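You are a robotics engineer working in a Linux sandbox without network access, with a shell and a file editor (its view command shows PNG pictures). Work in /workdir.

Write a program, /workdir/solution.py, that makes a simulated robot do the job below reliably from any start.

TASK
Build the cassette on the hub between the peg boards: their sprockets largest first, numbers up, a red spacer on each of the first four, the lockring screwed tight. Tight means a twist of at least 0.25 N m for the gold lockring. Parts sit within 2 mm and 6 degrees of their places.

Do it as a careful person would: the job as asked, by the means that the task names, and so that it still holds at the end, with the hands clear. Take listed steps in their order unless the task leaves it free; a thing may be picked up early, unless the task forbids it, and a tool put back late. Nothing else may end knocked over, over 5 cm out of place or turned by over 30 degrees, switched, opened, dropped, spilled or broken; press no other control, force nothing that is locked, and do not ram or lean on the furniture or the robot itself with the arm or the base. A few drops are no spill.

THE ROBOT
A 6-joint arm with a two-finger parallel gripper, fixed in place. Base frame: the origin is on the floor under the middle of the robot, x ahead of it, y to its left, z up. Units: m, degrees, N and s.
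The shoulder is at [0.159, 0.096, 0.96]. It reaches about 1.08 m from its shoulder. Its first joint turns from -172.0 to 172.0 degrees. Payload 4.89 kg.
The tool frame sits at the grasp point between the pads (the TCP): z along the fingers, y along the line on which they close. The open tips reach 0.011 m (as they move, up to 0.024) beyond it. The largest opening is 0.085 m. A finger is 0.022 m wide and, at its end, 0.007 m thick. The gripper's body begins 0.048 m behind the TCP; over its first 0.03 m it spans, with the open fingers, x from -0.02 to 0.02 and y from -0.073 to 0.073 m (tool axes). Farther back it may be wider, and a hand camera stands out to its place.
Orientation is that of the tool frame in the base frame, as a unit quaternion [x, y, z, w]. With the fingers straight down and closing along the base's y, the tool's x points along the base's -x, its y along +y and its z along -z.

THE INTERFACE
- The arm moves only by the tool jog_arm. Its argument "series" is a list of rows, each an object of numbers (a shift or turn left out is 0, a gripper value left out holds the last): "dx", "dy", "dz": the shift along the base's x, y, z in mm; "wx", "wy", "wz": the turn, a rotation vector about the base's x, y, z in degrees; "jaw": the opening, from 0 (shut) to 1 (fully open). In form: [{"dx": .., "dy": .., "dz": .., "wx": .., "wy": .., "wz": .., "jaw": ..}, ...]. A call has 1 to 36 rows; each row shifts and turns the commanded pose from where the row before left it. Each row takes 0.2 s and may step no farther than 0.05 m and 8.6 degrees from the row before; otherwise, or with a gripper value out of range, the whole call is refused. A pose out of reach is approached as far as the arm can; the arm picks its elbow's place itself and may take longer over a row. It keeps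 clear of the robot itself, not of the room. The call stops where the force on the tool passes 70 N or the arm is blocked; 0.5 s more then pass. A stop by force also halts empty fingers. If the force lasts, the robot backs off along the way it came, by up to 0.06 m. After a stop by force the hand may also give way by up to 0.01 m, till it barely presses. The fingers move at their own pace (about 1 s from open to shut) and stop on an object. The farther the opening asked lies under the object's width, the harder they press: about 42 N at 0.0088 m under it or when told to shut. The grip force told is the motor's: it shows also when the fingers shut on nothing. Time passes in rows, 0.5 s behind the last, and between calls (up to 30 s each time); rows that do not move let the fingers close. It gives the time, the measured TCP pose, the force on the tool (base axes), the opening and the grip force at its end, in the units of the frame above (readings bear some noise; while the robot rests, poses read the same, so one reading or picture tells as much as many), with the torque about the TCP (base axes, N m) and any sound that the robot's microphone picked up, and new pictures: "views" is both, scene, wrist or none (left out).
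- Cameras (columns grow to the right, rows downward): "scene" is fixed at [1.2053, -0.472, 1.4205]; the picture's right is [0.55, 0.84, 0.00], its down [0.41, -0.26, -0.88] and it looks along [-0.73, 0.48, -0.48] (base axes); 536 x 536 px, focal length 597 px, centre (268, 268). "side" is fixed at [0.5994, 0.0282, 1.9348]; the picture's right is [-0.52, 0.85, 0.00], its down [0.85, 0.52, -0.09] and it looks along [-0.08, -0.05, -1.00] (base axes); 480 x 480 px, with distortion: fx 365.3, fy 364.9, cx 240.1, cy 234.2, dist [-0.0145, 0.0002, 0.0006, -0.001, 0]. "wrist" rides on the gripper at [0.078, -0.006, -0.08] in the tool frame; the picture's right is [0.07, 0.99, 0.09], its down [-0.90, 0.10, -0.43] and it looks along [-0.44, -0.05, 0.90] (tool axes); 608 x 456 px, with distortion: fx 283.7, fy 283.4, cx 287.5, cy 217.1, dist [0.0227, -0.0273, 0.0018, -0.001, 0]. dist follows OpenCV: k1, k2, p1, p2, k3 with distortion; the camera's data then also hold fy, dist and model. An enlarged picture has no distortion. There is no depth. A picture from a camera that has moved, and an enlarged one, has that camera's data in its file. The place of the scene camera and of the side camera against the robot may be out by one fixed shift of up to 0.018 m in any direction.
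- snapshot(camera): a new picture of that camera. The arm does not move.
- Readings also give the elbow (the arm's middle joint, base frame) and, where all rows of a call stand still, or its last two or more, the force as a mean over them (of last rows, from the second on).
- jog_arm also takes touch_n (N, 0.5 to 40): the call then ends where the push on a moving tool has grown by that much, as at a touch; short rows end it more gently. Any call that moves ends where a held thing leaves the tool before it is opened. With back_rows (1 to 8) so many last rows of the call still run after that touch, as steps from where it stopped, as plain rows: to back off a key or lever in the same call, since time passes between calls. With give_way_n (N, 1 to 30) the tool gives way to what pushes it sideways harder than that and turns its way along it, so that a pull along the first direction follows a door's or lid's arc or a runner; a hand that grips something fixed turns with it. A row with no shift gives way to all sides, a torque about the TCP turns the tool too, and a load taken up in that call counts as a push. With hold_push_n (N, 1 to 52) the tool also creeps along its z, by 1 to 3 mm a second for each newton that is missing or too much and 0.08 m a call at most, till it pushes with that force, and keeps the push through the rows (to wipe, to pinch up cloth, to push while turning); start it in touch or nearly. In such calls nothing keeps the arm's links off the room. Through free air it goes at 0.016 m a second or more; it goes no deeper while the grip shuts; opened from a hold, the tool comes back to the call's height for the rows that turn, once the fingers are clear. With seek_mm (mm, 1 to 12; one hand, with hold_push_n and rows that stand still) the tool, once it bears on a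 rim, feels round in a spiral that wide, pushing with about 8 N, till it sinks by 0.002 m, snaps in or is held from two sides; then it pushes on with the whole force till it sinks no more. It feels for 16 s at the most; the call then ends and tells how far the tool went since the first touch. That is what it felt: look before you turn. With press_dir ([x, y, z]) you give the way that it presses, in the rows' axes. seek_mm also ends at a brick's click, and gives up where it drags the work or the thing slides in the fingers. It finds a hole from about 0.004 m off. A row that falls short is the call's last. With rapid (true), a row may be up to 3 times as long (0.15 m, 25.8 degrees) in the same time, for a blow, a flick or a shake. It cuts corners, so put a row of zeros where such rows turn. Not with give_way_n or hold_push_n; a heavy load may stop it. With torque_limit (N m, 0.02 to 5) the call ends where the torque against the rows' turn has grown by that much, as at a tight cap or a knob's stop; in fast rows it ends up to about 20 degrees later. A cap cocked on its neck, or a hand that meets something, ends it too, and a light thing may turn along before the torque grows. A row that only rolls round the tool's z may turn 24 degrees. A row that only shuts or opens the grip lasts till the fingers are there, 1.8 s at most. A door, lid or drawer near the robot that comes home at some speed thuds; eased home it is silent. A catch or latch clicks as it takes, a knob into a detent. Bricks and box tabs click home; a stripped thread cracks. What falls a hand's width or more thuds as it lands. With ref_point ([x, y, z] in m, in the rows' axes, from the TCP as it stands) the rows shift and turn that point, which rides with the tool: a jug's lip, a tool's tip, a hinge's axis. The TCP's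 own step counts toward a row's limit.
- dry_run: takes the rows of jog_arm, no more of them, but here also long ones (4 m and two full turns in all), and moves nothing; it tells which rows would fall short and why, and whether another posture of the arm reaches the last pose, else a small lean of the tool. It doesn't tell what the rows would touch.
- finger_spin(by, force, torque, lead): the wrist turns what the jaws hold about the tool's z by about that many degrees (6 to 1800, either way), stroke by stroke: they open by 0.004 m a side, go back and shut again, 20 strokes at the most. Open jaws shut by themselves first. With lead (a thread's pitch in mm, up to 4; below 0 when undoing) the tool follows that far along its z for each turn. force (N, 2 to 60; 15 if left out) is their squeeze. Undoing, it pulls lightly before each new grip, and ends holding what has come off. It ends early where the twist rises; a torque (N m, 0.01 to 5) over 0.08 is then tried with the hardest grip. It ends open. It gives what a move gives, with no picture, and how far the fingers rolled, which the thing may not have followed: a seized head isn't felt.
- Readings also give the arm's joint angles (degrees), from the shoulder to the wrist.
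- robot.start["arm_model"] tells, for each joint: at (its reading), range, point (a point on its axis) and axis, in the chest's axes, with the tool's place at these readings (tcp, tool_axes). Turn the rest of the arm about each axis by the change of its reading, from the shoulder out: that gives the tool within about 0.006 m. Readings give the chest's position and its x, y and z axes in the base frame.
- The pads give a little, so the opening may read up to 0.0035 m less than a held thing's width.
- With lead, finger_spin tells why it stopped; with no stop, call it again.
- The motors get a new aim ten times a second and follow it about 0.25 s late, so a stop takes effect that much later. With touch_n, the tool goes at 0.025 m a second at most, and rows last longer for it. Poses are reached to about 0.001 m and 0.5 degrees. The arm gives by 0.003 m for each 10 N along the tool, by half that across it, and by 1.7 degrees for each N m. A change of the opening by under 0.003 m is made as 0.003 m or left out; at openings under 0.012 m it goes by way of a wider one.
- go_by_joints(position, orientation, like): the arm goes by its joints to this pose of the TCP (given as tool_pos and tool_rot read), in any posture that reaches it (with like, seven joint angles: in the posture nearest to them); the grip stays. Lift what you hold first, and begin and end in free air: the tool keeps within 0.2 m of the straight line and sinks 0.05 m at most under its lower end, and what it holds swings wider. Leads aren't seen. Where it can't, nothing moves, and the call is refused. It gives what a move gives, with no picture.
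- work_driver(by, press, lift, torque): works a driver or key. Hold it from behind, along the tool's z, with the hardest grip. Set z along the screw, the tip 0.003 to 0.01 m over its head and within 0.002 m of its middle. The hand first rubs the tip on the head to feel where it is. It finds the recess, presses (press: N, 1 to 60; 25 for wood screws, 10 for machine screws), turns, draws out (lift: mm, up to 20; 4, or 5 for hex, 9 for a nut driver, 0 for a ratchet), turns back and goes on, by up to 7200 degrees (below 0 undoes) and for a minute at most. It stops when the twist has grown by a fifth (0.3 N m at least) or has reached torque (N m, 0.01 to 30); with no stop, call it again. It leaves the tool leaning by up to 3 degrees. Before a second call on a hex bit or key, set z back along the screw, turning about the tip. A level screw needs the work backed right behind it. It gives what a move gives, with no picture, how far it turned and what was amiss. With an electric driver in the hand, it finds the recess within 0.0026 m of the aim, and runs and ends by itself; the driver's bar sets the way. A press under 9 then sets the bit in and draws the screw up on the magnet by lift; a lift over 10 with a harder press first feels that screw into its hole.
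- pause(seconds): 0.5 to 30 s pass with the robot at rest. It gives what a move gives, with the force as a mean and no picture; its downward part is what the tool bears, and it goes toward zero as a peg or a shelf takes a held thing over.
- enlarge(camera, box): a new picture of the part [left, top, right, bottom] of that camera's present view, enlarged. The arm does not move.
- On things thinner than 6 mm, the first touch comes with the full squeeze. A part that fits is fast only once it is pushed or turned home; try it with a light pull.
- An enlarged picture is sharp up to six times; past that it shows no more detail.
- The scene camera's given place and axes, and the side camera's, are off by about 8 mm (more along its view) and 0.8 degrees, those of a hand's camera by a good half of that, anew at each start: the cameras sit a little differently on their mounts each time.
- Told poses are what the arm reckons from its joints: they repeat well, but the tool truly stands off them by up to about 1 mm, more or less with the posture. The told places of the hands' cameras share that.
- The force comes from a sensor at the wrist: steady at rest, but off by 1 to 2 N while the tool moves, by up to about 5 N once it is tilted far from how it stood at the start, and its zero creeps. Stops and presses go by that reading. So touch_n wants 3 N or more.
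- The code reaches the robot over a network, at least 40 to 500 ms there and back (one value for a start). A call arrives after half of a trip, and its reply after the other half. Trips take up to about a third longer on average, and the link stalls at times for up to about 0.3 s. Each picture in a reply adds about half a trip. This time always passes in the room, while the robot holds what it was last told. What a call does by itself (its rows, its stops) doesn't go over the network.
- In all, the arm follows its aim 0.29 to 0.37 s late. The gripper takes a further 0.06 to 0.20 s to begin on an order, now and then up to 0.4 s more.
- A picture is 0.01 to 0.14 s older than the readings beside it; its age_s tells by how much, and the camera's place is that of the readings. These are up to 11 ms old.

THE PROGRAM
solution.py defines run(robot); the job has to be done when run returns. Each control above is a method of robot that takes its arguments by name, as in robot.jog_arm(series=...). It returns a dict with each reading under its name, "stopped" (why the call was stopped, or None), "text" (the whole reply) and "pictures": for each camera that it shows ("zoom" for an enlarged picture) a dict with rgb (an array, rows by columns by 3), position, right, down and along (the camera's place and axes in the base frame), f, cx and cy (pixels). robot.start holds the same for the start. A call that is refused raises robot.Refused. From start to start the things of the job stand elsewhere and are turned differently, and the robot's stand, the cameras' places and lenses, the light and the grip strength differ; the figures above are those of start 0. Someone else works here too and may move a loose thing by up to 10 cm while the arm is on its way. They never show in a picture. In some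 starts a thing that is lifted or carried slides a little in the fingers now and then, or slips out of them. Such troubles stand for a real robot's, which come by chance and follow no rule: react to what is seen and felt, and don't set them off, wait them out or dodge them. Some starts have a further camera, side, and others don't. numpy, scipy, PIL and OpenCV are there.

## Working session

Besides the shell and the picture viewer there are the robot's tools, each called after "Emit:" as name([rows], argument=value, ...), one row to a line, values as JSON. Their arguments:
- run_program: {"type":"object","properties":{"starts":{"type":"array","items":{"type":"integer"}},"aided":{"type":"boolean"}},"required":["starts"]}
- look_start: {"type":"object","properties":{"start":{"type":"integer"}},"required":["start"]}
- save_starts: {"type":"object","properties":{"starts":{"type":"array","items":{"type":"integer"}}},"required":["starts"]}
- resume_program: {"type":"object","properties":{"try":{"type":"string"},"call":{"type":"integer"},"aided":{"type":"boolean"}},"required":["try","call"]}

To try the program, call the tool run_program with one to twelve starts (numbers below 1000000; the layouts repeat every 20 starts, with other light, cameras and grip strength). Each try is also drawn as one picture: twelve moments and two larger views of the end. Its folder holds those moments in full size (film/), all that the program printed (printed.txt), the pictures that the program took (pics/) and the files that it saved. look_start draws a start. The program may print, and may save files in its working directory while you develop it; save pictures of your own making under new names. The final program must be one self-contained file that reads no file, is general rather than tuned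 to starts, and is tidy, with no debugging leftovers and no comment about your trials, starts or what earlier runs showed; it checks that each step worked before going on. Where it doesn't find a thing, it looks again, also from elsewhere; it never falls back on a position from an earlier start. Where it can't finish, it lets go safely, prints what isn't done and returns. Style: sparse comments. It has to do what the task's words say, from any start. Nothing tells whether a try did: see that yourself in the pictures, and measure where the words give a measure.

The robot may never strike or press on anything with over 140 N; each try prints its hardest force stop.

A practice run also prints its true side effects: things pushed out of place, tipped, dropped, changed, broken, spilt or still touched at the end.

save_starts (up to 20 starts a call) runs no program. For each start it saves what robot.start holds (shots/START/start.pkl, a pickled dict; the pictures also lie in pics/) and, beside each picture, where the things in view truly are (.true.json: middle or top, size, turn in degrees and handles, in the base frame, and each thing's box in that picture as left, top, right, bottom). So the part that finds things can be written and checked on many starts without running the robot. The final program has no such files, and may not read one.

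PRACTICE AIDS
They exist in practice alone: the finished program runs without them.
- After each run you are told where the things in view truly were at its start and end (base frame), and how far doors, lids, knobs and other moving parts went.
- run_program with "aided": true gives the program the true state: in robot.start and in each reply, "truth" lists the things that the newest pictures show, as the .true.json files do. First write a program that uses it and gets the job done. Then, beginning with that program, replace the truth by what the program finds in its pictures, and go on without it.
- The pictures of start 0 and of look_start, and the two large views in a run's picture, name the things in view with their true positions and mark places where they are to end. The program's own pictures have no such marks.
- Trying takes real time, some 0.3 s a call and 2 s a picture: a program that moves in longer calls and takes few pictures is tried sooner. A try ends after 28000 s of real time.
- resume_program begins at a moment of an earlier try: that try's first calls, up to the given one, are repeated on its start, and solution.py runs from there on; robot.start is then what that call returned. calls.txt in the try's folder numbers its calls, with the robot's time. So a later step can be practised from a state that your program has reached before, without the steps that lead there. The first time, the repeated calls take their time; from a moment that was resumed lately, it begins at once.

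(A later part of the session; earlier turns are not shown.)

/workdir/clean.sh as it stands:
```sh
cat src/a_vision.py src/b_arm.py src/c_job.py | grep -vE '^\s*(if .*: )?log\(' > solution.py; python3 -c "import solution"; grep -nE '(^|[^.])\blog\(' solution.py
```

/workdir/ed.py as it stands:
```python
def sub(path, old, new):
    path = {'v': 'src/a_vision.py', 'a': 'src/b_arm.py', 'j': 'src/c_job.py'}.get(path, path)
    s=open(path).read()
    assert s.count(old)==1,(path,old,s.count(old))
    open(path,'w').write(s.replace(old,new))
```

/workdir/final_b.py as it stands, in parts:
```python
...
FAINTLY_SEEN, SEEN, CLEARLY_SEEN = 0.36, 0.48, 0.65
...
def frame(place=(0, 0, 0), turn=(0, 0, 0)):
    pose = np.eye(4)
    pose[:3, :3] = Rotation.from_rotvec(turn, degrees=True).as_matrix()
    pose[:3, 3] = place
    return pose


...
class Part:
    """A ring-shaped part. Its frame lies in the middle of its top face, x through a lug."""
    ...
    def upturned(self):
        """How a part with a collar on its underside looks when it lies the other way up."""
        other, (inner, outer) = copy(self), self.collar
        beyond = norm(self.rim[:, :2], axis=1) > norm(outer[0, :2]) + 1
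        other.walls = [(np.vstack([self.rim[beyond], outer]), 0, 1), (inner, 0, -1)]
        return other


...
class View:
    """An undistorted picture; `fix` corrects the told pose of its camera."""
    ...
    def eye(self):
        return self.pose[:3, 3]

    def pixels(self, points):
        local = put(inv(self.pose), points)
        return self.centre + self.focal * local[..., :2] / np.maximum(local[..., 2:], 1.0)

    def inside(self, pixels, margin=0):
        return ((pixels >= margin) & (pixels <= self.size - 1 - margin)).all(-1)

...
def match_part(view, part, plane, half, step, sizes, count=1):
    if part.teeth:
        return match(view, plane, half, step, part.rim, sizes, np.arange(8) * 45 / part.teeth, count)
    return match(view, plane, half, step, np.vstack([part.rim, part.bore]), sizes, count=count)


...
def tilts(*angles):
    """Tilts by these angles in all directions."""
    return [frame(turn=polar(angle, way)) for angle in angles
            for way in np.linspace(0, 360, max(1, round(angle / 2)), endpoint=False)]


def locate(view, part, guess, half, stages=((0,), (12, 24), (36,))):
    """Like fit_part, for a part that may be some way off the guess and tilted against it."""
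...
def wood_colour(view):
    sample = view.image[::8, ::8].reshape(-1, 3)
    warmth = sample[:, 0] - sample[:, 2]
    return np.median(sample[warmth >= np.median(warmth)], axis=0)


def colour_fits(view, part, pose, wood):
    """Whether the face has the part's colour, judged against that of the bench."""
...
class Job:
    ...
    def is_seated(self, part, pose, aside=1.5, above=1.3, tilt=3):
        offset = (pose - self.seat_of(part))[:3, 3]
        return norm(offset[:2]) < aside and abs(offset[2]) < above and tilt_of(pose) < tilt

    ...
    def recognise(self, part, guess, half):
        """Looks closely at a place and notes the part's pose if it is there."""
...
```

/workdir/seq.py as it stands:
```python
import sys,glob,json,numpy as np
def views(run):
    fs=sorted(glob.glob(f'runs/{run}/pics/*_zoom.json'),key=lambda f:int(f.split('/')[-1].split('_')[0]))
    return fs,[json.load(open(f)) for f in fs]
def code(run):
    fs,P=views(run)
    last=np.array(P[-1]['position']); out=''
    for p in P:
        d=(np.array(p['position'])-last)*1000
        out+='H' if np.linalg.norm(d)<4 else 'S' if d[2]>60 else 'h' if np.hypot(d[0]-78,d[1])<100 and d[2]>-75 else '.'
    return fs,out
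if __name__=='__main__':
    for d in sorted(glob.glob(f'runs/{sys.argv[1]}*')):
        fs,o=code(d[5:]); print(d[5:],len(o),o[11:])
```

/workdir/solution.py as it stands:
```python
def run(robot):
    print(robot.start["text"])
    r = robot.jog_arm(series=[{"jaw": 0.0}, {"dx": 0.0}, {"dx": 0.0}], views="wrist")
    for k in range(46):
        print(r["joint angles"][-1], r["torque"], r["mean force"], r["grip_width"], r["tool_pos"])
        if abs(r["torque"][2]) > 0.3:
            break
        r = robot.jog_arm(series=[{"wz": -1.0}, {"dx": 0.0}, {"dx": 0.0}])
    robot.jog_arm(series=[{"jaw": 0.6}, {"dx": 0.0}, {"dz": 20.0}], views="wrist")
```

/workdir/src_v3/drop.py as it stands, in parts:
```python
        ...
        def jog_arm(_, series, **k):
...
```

Emit:
resume_program(try="028_start82", call=274)

```text
start 82: the program ran to its end; ended at 736 s after 3 calls; force stops 0; side effects: the hand isn't clear of cassette lock; picture: runs/031_start82/film.png
truly, at the start (base frame, m): twenty-one tooth sprocket middle [0.723, -0.432, 0.918], turned 78.0 degrees; red cassette spacer middle [0.563, 0.055, 0.893], turned -80.0 degrees; nineteen tooth sprocket middle [0.688, 0.092, 0.918], turned -97.0 degrees; red cassette spacer middle [0.541, -0.018, 0.893], turned 99.0 degrees; seventeen tooth sprocket middle [0.692, -0.308, 0.892], turned -92.0 degrees; red cassette spacer middle [0.586, -0.305, 0.893], turned -91.0 degrees; fifteen tooth sprocket middle [0.644, -0.025, 0.892], turned 116.0 degrees; red cassette spacer middle [0.619, -0.453, 0.893], turned -96.0 degrees; thirteen tooth sprocket middle [0.59, 0.13, 0.892], turned -101.0 degrees; eleven tooth sprocket middle [0.606, -0.38, 0.894], turned 115.0 degrees; gold lockring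 middle [0.573, -0.144, 0.879], turned 152.0 degrees; peg board middle [0.615, 0.043, 0.896], turned -109.0 degrees
truly, at the end (base frame, m): twenty-one tooth sprocket middle [0.674, -0.187, 0.946], turned 79.0 degrees; nineteen tooth sprocket middle [0.674, -0.186, 0.951], turned -121.0 degrees; seventeen tooth sprocket middle [0.674, -0.186, 0.956], turned -121.0 degrees; fifteen tooth sprocket middle [0.674, -0.186, 0.961], turned 119.0 degrees; thirteen tooth sprocket middle [0.674, -0.187, 0.966], turned -121.0 degrees; eleven tooth sprocket middle [0.674, -0.186, 0.97], turned 119.0 degrees; gold lockring middle [0.674, -0.186, 0.974], turned 152.0 degrees; greasy cog middle [0.831, -0.098, 0.876], turned -150.0 degrees; greasy chain middle [0.853, -0.226, 0.878], turned 10.0 degrees; peg board middle [0.655, -0.37, 0.896], turned -77.0 degrees; greasy cog middle [0.814, 0.0, 0.876], turned -170.0 degrees; peg board middle [0.613, 0.039, 0.896], turned -110.0 degrees; bare chain middle [0.882, -0.394, 0.878], turned 80.0 degrees; rim gauge arm middle [0.836, 0.155, 1.009], turned to 60.0 degrees (shut 0.0, open 60.0); ultrasonic bath start key middle [1.026, -0.121, 0.899], slid to -0.0 (shut 0.0, open 0.003); water jug middle [1.041, -0.269, 0.936], turned 30.0 degrees
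truly, parts that move: ultrasonic bath start key slides from 0 (shut) to 3 (open) mm: -0 at the start, -0 to -0 on the way, -0 at the end; rim gauge arm turns from 0 (shut) to 60 (open) degrees: 60 at the start, 60 to 60 on the way, 60 at the end
time_s: 730.9
tool_pos: [0.6738, -0.186, 0.9984]
tool_rot: [0.42, 0.907, 0.001, 0.0]
contact_force: [0.8, -0.8, 0.6]
mean force: [1.0, -0.99, 0.66]
torque: [0.12, 0.13, 0.02]
grip_width: 0.0559
grasp_force: 0.0
joint angles: [-29.0, 21.0, 0.0, 86.3, 107.3, 89.9, 20.7]
elbow: [0.197, -0.068, 1.3569]
chest position: [0.0001, -0.0002, 0.9602]
chest axes: [[1.0, 0.0, 0.0], [0.0, 1.0, 0.0], [0.0, 0.0, 1.0]]
fingers rolled: 103.0
strokes: 3
stopped: the twist at the wrist rose to the torque asked for
20.6 [0.24, -0.08, 0.13] [0.96, -1.0, 0.95] 0.0367 [0.6738, -0.186, 0.9985]
20.9 [0.09, 0.2, 0.5] [0.77, -1.18, 0.88] 0.0367 [0.6738, -0.186, 0.9984]
```

View /workdir/view/a.png

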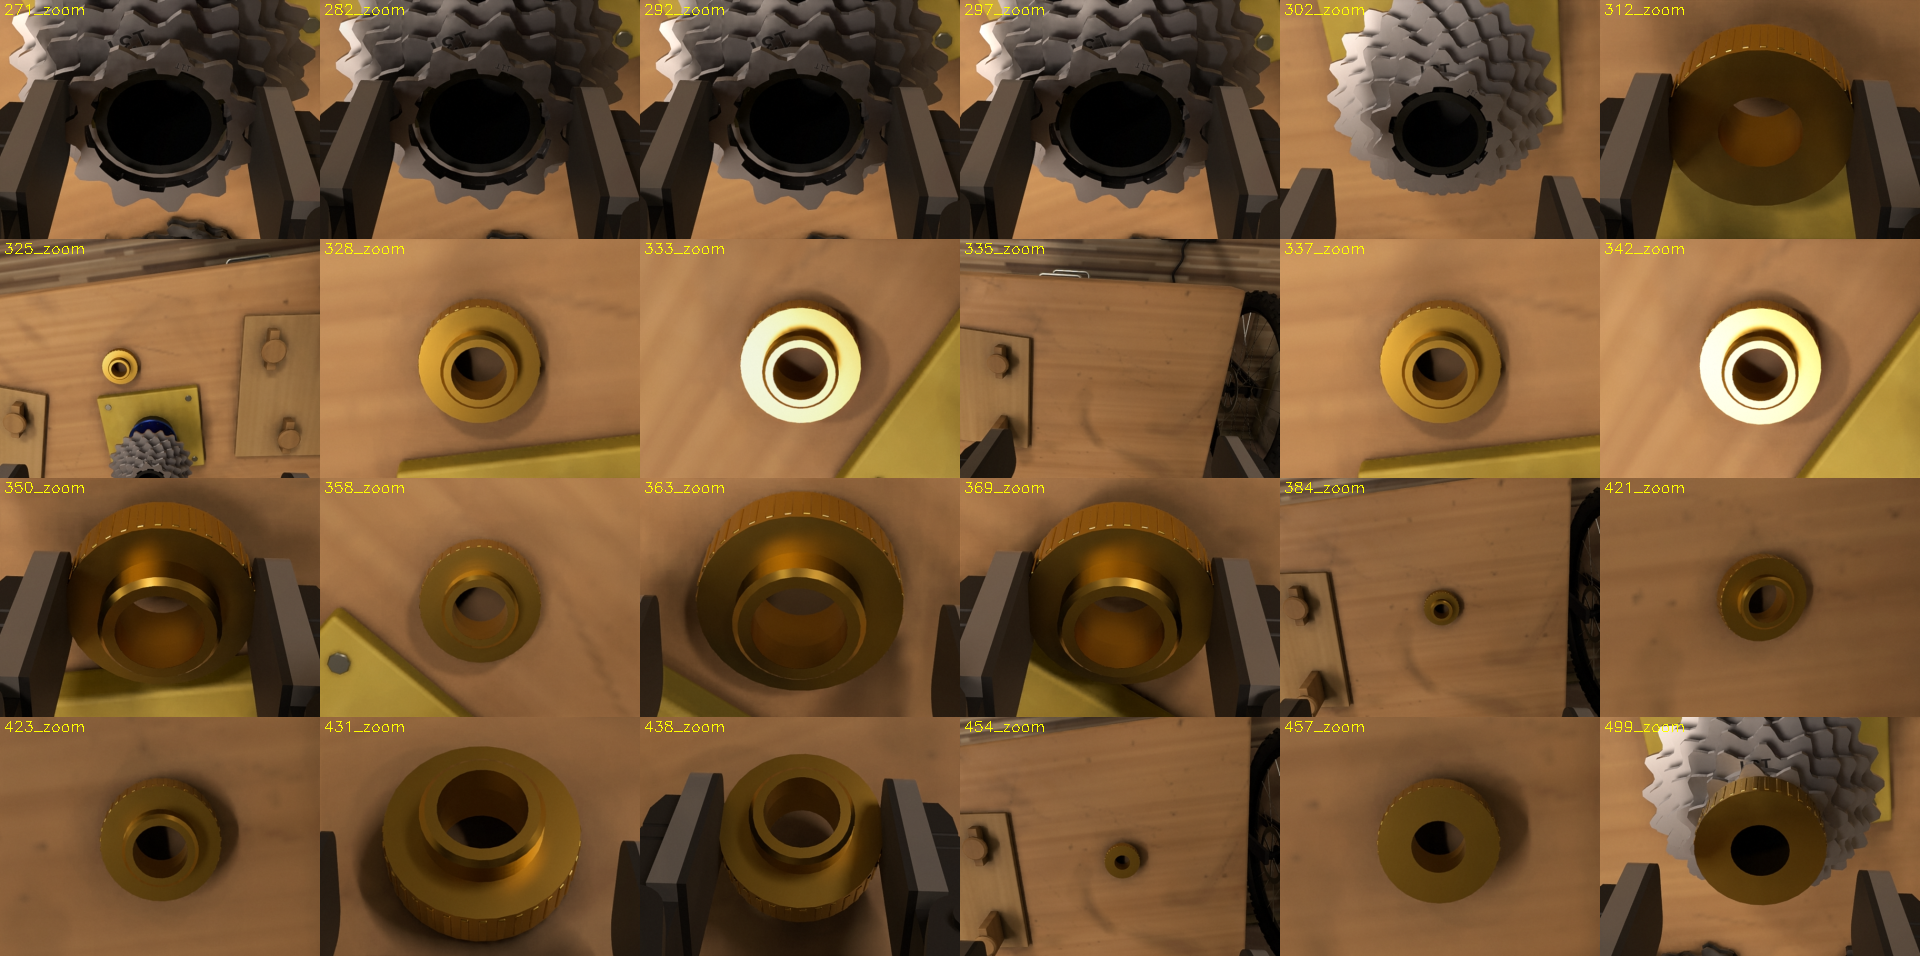

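```bash
cd /workdir && cp final_b.py solution.py; grep -H " spin" runs/*_start2/log.txt runs/*_start22/log.txt runs/*_start42/log.txt runs/025_start62/log.txt | cut -c1-200; echo; for s in $(seq 40 51); do echo $s $(grep -h " spin" runs/019_start$s/log.txt | sed 's/.*rolled: \([0-9.]*\) | strokes: \([0-9]*\).*/\1\/\2/'); done; for s in $(seq 52 63); do echo $s $(grep -h " spin" runs/025_start$s/log.txt | sed 's/.*rolled: \([0-9.]*\) | strokes: \([0-9]*\).*/\1\/\2/') $(grep " seat" runs/025_start$s/log.txt | tail -2 | tr '\n' ' '); done
cat > /tmp/t.py <<'EOF'
import sys; sys.path.insert(0,'/workdir')
from solution import *
from seq import *
np.set_printoptions(precision=2,suppress=True,legacy='1.25')
fs,P=views('028_start85')
def load(n):
    k=[f.split('/')[-1][:3] for f in fs].index(n); p=dict(P[k]); p['rgb']=cv2.imread(fs[k][:-5]+'.png')[...,::-1]; return View(p,np.eye(4))
wood=wood_colour(load(fs[11].split('/')[-1][:3])); part=Part('lockring',0.965)
v=load('384'); ray=v.pose[:3,:3]@np.r_[(v.size/2-v.centre)/v.focal,1]; c=v.eye+ray*(914-v.eye[2])/ray[2]
for lean in tilts(0,14)[:3]:
  for s,p in match_part(v,part,frame(c)@lean,160,0.9,np.arange(0.93,1.13,0.027),2): print(round(s,2),p[:3,3],colour_fits(v,part,p,wood))
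s,p=match_part(v,part,frame(c),160,0.9,np.arange(0.93,1.13,0.027),2)[0]
for f,q in zip(fs,P):
    n=f.split('/')[-1][:3]
    if 384<=int(n)<=423:
        w=load(n); line=f'{n} f={w.focal:.0f} {w.eye}'
        if w.focal>900 and w.inside(w.pixels(p[:3,3])):
            a=locate(w,part,p,10); b=locate(w,part.upturned(),p,10,[(0,)])
            line+=f' up {a[0]:.2f} {a[1][:3,3]} down {b[0]:.2f} {b[1][:3,3]} {colour_fits(w,part,b[1],wood)}'
        print(line)
EOF
OMP_NUM_THREADS=1 python3 /tmp/t.py
```

```text
runs/006_start2/log.txt: spin fingers rolled: 900.0 | strokes: 6 [-0.13 -0.22 25.16]
runs/006_start2/log.txt: spin fingers rolled: 361.0 | strokes: 7 | stopped: the twist at the wrist rose to the torque asked for [-0.13  0.18 25.76]
runs/019_start42/log.txt: spin fingers rolled: 1080.0 | strokes: 7 [ 673.4 -186.4 1000.6] 150.40
runs/019_start42/log.txt: spin fingers rolled: 8.0 | strokes: 2 | stopped: the twist at the wrist rose to the torque asked for [ 673.3 -186.3 1001. ] -14.40
runs/025_start62/log.txt: spin fingers rolled: 992.0 | strokes: 8 | stopped: the twist at the wrist rose to the torque asked for [ 673.3 -185.9 1001.3] 11.30

40 890.0/6 200.0/4
41 1090.0/7 38.0/2
42 1080.0/7 8.0/2
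43 1100.0/7 80.0/3
44 1090.0/7 28.0/2
45 1070.0/7 56.0/2
46 1070.0/7 29.0/2
47 1070.0/7 657.0/8 0.0/2
48 1070.0/7 230.0/4
49 1100.0/7 105.0/3
50 910.0/6 101.0/3
51 1100.0/7 38.0/2
52 1080.0/7 202.0/4 seat [ 0.04 -0.08 4.05] 0.37 17.91 seat [ 0.21 -0.11 0.3 ] 0.31 17.85
53 1080.0/7 128.0/3 seat [0.23 0.1 3.73] 0.34 12.20 seat [0.24 0.2 0.25] 0.36 12.17
54 1035.0/8 seat [0.09 0.14 3.49] 0.42 10.34 seat [0.13 0.03 0.29] 0.41 10.29
55 1090.0/7 125.0/3 seat [ 0.14 -0.01 3.7 ] 0.24 15.48 seat [ 0.19 -0. 0.53] 0.17 15.43
56 1080.0/7 276.0/4 seat [-0.06 0.09 3.81] 0.47 9.10 seat [0.04 0.09 0.37] 0.42 9.06
57 1070.0/7 146.0/3 seat [0.01 0.07 3.57] 0.16 -2.47 seat [-0.11 -0.07 0.33] 0.13 -2.47
58 1080.0/7 454.0/5 seat [ 0.11 -0.13 4.06] 0.14 2.98 seat [ 0.05 -0. 0.29] 0.09 2.91
59 1100.0/7 181.0/4 seat [0.12 0.01 3.42] 0.11 -16.33 seat [0.13 0.21 0.48] 0.07 -16.33
60 1070.0/7 18.0/2 seat [0.04 0.03 3.4 ] 0.34 1.36 seat [0.15 0.14 0.24] 0.23 1.35
61 1090.0/7 38.0/2 seat [0.07 0.12 3.36] 0.30 15.84 seat [0. 0.08 0.3 ] 0.25 15.85
62 992.0/8 seat [-0.09 -0.17 2.91] 0.16 0.07 seat [-0.09 0.01 0.35] 0.25 0.06
63 1100.0/7 81.0/3 seat [0.21 0.14 3.1 ] 0.42 11.17 seat [0.16 0.11 0.13] 0.36 11.15
0.77 [603.9  311.29 934.04] True
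0.34 [600.97 179.33 948.91] False
0.76 [601.16 311.17 942.45] True
0.34 [647.05 131.08 845.26] False
0.76 [599.21 311.36 947.27] True
0.34 [634.66 146.44 877.05] False
384 f=648 [ 493.3  310.  1242.3]
385 f=1498 [ 493.3  310.  1242.3] up 0.47 [613.01 309.45 905.87] down 0.38 [612.86 309.71 906.31] True
388 f=648 [ 493.3  310.  1242.3]
389 f=1486 [ 493.3  310.  1242.3] up 0.46 [613.7  309.46 903.5 ] down 0.38 [612.88 309.73 906.27] True
390 f=1480 [ 493.3  310.  1242.3] up 0.47 [613.09 309.47 905.72] down 0.38 [612.82 309.74 906.46] True
391 f=1480 [ 493.3  310.  1242.3] up 0.47 [613.67 309.43 903.58] down 0.38 [612.95 309.72 906.14] True
392 f=1480 [ 493.3  310.  1242.3]
395 f=447 [ 609.5 -307.7 1242.2]
399 f=447 [ 609.1   71.8 1242.8]
402 f=445 [ 550.1 -118.3 1242.5]
405 f=447 [ 479.4 -347.9 1242.7]
408 f=445 [ 479.5  111.7 1242.3]
409 f=1502 [ 479.6  111.7 1242.3] up 0.54 [617.28 308.34 897.11] down 0.64 [616.82 307.66 898.35] True
412 f=447 [ 638.7 -118.1 1242.5]
415 f=445 [ 579.3 -456.9 1242.7]
420 f=445 [ 540.   202.6 1242.4]
421 f=1482 [ 540.   202.6 1242.4] up 0.56 [617.69 308.59 896.92] down 0.76 [617.76 308.75 896.46] True
423 f=1462 [ 543.   310.3 1125.8] up 0.27 [609.45 310.88 917.64] down 0.33 [615.36 309.44 900.16] True
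```

```bash
cd /workdir && cat > solution.py <<'EOF'
def run(robot):
    robot.jog_arm(series=[{"dz": 998.8 - 1000 * robot.start["tool_pos"][2]}, {"dx": 0.0}])
    r = robot.jog_arm(series=[{"jaw": 0.0}, {"dx": 0.0}, {"dx": 0.0}])
    for steps in ([0.5] * 6 + [1] * 6 + [3] * 10, [-3] * 10 + [-1] * 14 + [-4] * 30):
        out = []
        for step in steps:
            out.append((r["joint angles"][-1], r["torque"][2]))
            if step < 0 and r["torque"][2] > 0.36:
                break
            r = robot.jog_arm(series=[{"wz": step}, {"dx": 0.0}, {"dx": 0.0}])
        print(out)
    robot.jog_arm(series=[{"jaw": 0.6}, {"dx": 0.0}, {"dz": 40.0}], views="wrist")
EOF
```

```text
(no output)
```

Emit:
resume_program(try="028_start82", call=274)

```text
start 82: the program ran to its end; ended at 771 s after 27 calls; force stops 0; side effects: none; picture: runs/032_start82/film.png
truly, at the start (base frame, m): twenty-one tooth sprocket middle [0.723, -0.432, 0.918], turned 78.0 degrees; red cassette spacer middle [0.563, 0.055, 0.893], turned -80.0 degrees; nineteen tooth sprocket middle [0.688, 0.092, 0.918], turned -97.0 degrees; red cassette spacer middle [0.541, -0.018, 0.893], turned 99.0 degrees; seventeen tooth sprocket middle [0.692, -0.308, 0.892], turned -92.0 degrees; red cassette spacer middle [0.586, -0.305, 0.893], turned -91.0 degrees; fifteen tooth sprocket middle [0.644, -0.025, 0.892], turned 116.0 degrees; red cassette spacer middle [0.619, -0.453, 0.893], turned -96.0 degrees; thirteen tooth sprocket middle [0.59, 0.13, 0.892], turned -101.0 degrees; eleven tooth sprocket middle [0.606, -0.38, 0.894], turned 115.0 degrees; gold lockring middle [0.573, -0.144, 0.879], turned 152.0 degrees; peg board middle [0.615, 0.043, 0.896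], turned -109.0 degrees
truly, at the end (base frame, m): twenty-one tooth sprocket middle [0.674, -0.187, 0.946], turned 79.0 degrees; nineteen tooth sprocket middle [0.674, -0.186, 0.951], turned -121.0 degrees; seventeen tooth sprocket middle [0.674, -0.186, 0.956], turned -121.0 degrees; fifteen tooth sprocket middle [0.674, -0.186, 0.961], turned 119.0 degrees; thirteen tooth sprocket middle [0.674, -0.187, 0.966], turned -121.0 degrees; eleven tooth sprocket middle [0.674, -0.186, 0.97], turned 119.0 degrees; gold lockring middle [0.674, -0.186, 0.974], turned 153.0 degrees; greasy cog middle [0.831, -0.098, 0.876], turned -150.0 degrees; greasy chain middle [0.853, -0.226, 0.878], turned 10.0 degrees; peg board middle [0.655, -0.37, 0.896], turned -77.0 degrees; greasy cog middle [0.814, 0.0, 0.876], turned -170.0 degrees; peg board middle [0.613, 0.039, 0.896], turned -110.0 degrees; bare chain middle [0.882, -0.394, 0.878], turned 80.0 degrees; rim gauge arm middle [0.836, 0.155, 1.009], turned to 60.0 degrees (shut 0.0, open 60.0); water jug middle [1.041, -0.269, 0.936], turned 30.0 degrees; ultrasonic bath start key middle [1.026, -0.121, 0.899], slid to -0.0 (shut 0.0, open 0.003)
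truly, parts that move: ultrasonic bath start key slides from 0 (shut) to 3 (open) mm: -0 at the start, -0 to -0 on the way, -0 at the end; rim gauge arm turns from 0 (shut) to 60 (open) degrees: 60 at the start, 60 to 60 on the way, 60 at the end
[(20.6, 0.12), (20.2, -0.07), (19.8, 0.04), (19.3, 0.03), (18.9, 0.05), (18.2, -0.04), (17.6, -0.03), (16.5, 0.01), (15.9, -0.11), (15.1, -0.15), (14.1, -0.29), (13.1, -0.37), (12.2, -0.4), (9.8, -0.49), (6.1, -0.32), (3.2, -0.37), (0.4, -0.36), (-3.0, -0.15), (-6.0, -0.24), (-8.9, -0.07), (-12.2, -0.07), (-15.0, -0.12)]
[(-17.7, -0.22), (-15.9, 0.36), (-13.4, 0.55)]
```

Emit:
resume_program(try="025_start62", call=272)

```text
start 62: the program ran to its end; ended at 785 s after 45 calls; force stops 0; side effects: none; picture: runs/033_start62/film.png
truly, at the start (base frame, m): twenty-one tooth sprocket middle [0.723, -0.432, 0.918], turned 78.0 degrees; red cassette spacer middle [0.563, 0.055, 0.893], turned -80.0 degrees; nineteen tooth sprocket middle [0.688, 0.092, 0.918], turned -97.0 degrees; red cassette spacer middle [0.541, -0.018, 0.893], turned 99.0 degrees; seventeen tooth sprocket middle [0.692, -0.308, 0.892], turned -92.0 degrees; red cassette spacer middle [0.586, -0.305, 0.893], turned -91.0 degrees; fifteen tooth sprocket middle [0.644, -0.025, 0.892], turned 116.0 degrees; red cassette spacer middle [0.619, -0.453, 0.893], turned -96.0 degrees; thirteen tooth sprocket middle [0.59, 0.13, 0.892], turned -101.0 degrees; eleven tooth sprocket middle [0.606, -0.38, 0.894], turned 115.0 degrees; gold lockring middle [0.573, -0.144, 0.879], turned 152.0 degrees
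truly, at the end (base frame, m): twenty-one tooth sprocket middle [0.674, -0.187, 0.946], turned 79.0 degrees; nineteen tooth sprocket middle [0.674, -0.186, 0.951], turned -121.0 degrees; seventeen tooth sprocket middle [0.674, -0.186, 0.956], turned -121.0 degrees; fifteen tooth sprocket middle [0.674, -0.187, 0.961], turned 119.0 degrees; thirteen tooth sprocket middle [0.674, -0.186, 0.966], turned -120.0 degrees; eleven tooth sprocket middle [0.674, -0.186, 0.969], turned 120.0 degrees; gold lockring middle [0.674, -0.186, 0.974], turned -84.0 degrees; greasy cog middle [0.831, -0.098, 0.876], turned -150.0 degrees; greasy chain middle [0.853, -0.226, 0.878], turned 10.0 degrees; peg board middle [0.655, -0.37, 0.896], turned -77.0 degrees; greasy cog middle [0.814, 0.0, 0.876], turned -170.0 degrees; peg board middle [0.612, 0.04, 0.896], turned -110.0 degrees; bare chain middle [0.882, -0.394, 0.878], turned 80.0 degrees; rim gauge arm middle [0.836, 0.155, 1.009], turned to 60.0 degrees (shut 0.0, open 60.0); water jug middle [1.041, -0.269, 0.936], turned 30.0 degrees; ultrasonic bath start key middle [1.026, -0.121, 0.899], slid to -0.0 (shut 0.0, open 0.003)
truly, parts that move: ultrasonic bath start key slides from 0 (shut) to 3 (open) mm: -0 at the start, -0 to -0 on the way, -0 at the end; rim gauge arm turns from 0 (shut) to 60 (open) degrees: 60 at the start, 60 to 60 on the way, 60 at the end
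[(11.3, 0.0), (11.0, -0.16), (10.3, -0.24), (10.2, -0.23), (9.6, -0.29), (9.1, -0.33), (8.7, -0.34), (7.2, -0.07), (6.3, -0.06), (5.3, -0.04), (4.1, -0.06), (3.1, -0.04), (2.2, -0.06), (-1.0, -0.05), (-4.0, -0.06), (-7.1, -0.08), (-9.8, -0.05), (-12.9, -0.04), (-15.9, -0.04), (-18.9, -0.05), (-22.1, -0.04), (-24.7, -0.08)]
[(-27.7, -0.04), (-25.2, 0.02), (-22.1, 0.01), (-18.9, 0.02), (-15.8, 0.02), (-13.0, 0.01), (-10.0, 0.0), (-7.2, 0.01), (-4.2, 0.02), (-1.2, 0.0), (2.1, 0.02), (3.0, 0.03), (4.0, 0.04), (4.9, 0.05), (5.9, 0.02), (6.8, 0.02), (8.1, 0.03), (9.0, 0.05), (9.6, 0.23), (10.6, 0.34), (11.4, 0.39)]
```

```bash
cd /workdir && cp final_b.py solution.py; for r in 019_start42 025_start62; do echo $r; grep " seat" runs/$r/log.txt | tail -3; done; for s in $(seq 40 51); do echo $s $(grep " seat" runs/019_start$s/log.txt | tail -2 | sed 's/.*\[\(.*\)\].*/\1/' | awk '{print $3}' | tr '\n' ' '); done
```

```text
019_start42
 seat [-0.31 -0.    3.29] 0.47 0.26
 seat [-0.31 -0.    3.29] 0.47 0.26
 seat [ 0.01 -0.06  0.37] 0.38 0.22
025_start62
 seat [ 0.35 -0.16 -0.21] 0.04 -0.17
 seat [-0.09 -0.17  2.91] 0.16 0.07
 seat [-0.09  0.01  0.35] 0.25 0.06
40 3.28 0.14
41 3.75 0.52
42 3.29 0.37
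43 3.19 0.29
44 3.61 0.6
45 3.23 0.23
46 3.39 0.39
47 4.15 0.6
48 4. 0.31
49 3.78 0.19
50 3.2 0.36
51 3.75 0.47
```

```bash
cd /workdir && cat > /tmp/e.py <<'EOF'
from ed import sub
sub('j', 'def recognise(self, part, guess, half):', 'def recognise(self, part, guess, half, likely=False):')
sub('j', '(FAINTLY_SEEN if self.is_seated(part, pose) else SEEN)', '(FAINTLY_SEEN if likely or self.is_seated(part, pose) else SEEN)')
sub('j', 'if not self.recognise(part, rough, 10):', 'if not self.recognise(part, rough, 10, likely=len(parts) == 1 and score > CLEARLY_SEEN):')
EOF
PYTHONPATH=. python3 /tmp/e.py; sh clean.sh; diff final_b.py solution.py; awk 'length>120' solution.py; cp solution.py final_c.py; md5sum solution.py
```

```text
751c751
<     def recognise(self, part, guess, half):
---
>     def recognise(self, part, guess, half, likely=False):
760c760
<         if support < (FAINTLY_SEEN if self.is_seated(part, pose) else SEEN) or pose[2, 3] < self.bench - 8:
---
>         if support < (FAINTLY_SEEN if likely or self.is_seated(part, pose) else SEEN) or pose[2, 3] < self.bench - 8:
799c799
<             if not self.recognise(part, rough, 10):
---
>             if not self.recognise(part, rough, 10, likely=len(parts) == 1 and score > CLEARLY_SEEN):
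58b73c3cd4e4194f770eff1ad1f184b6  solution.py
```

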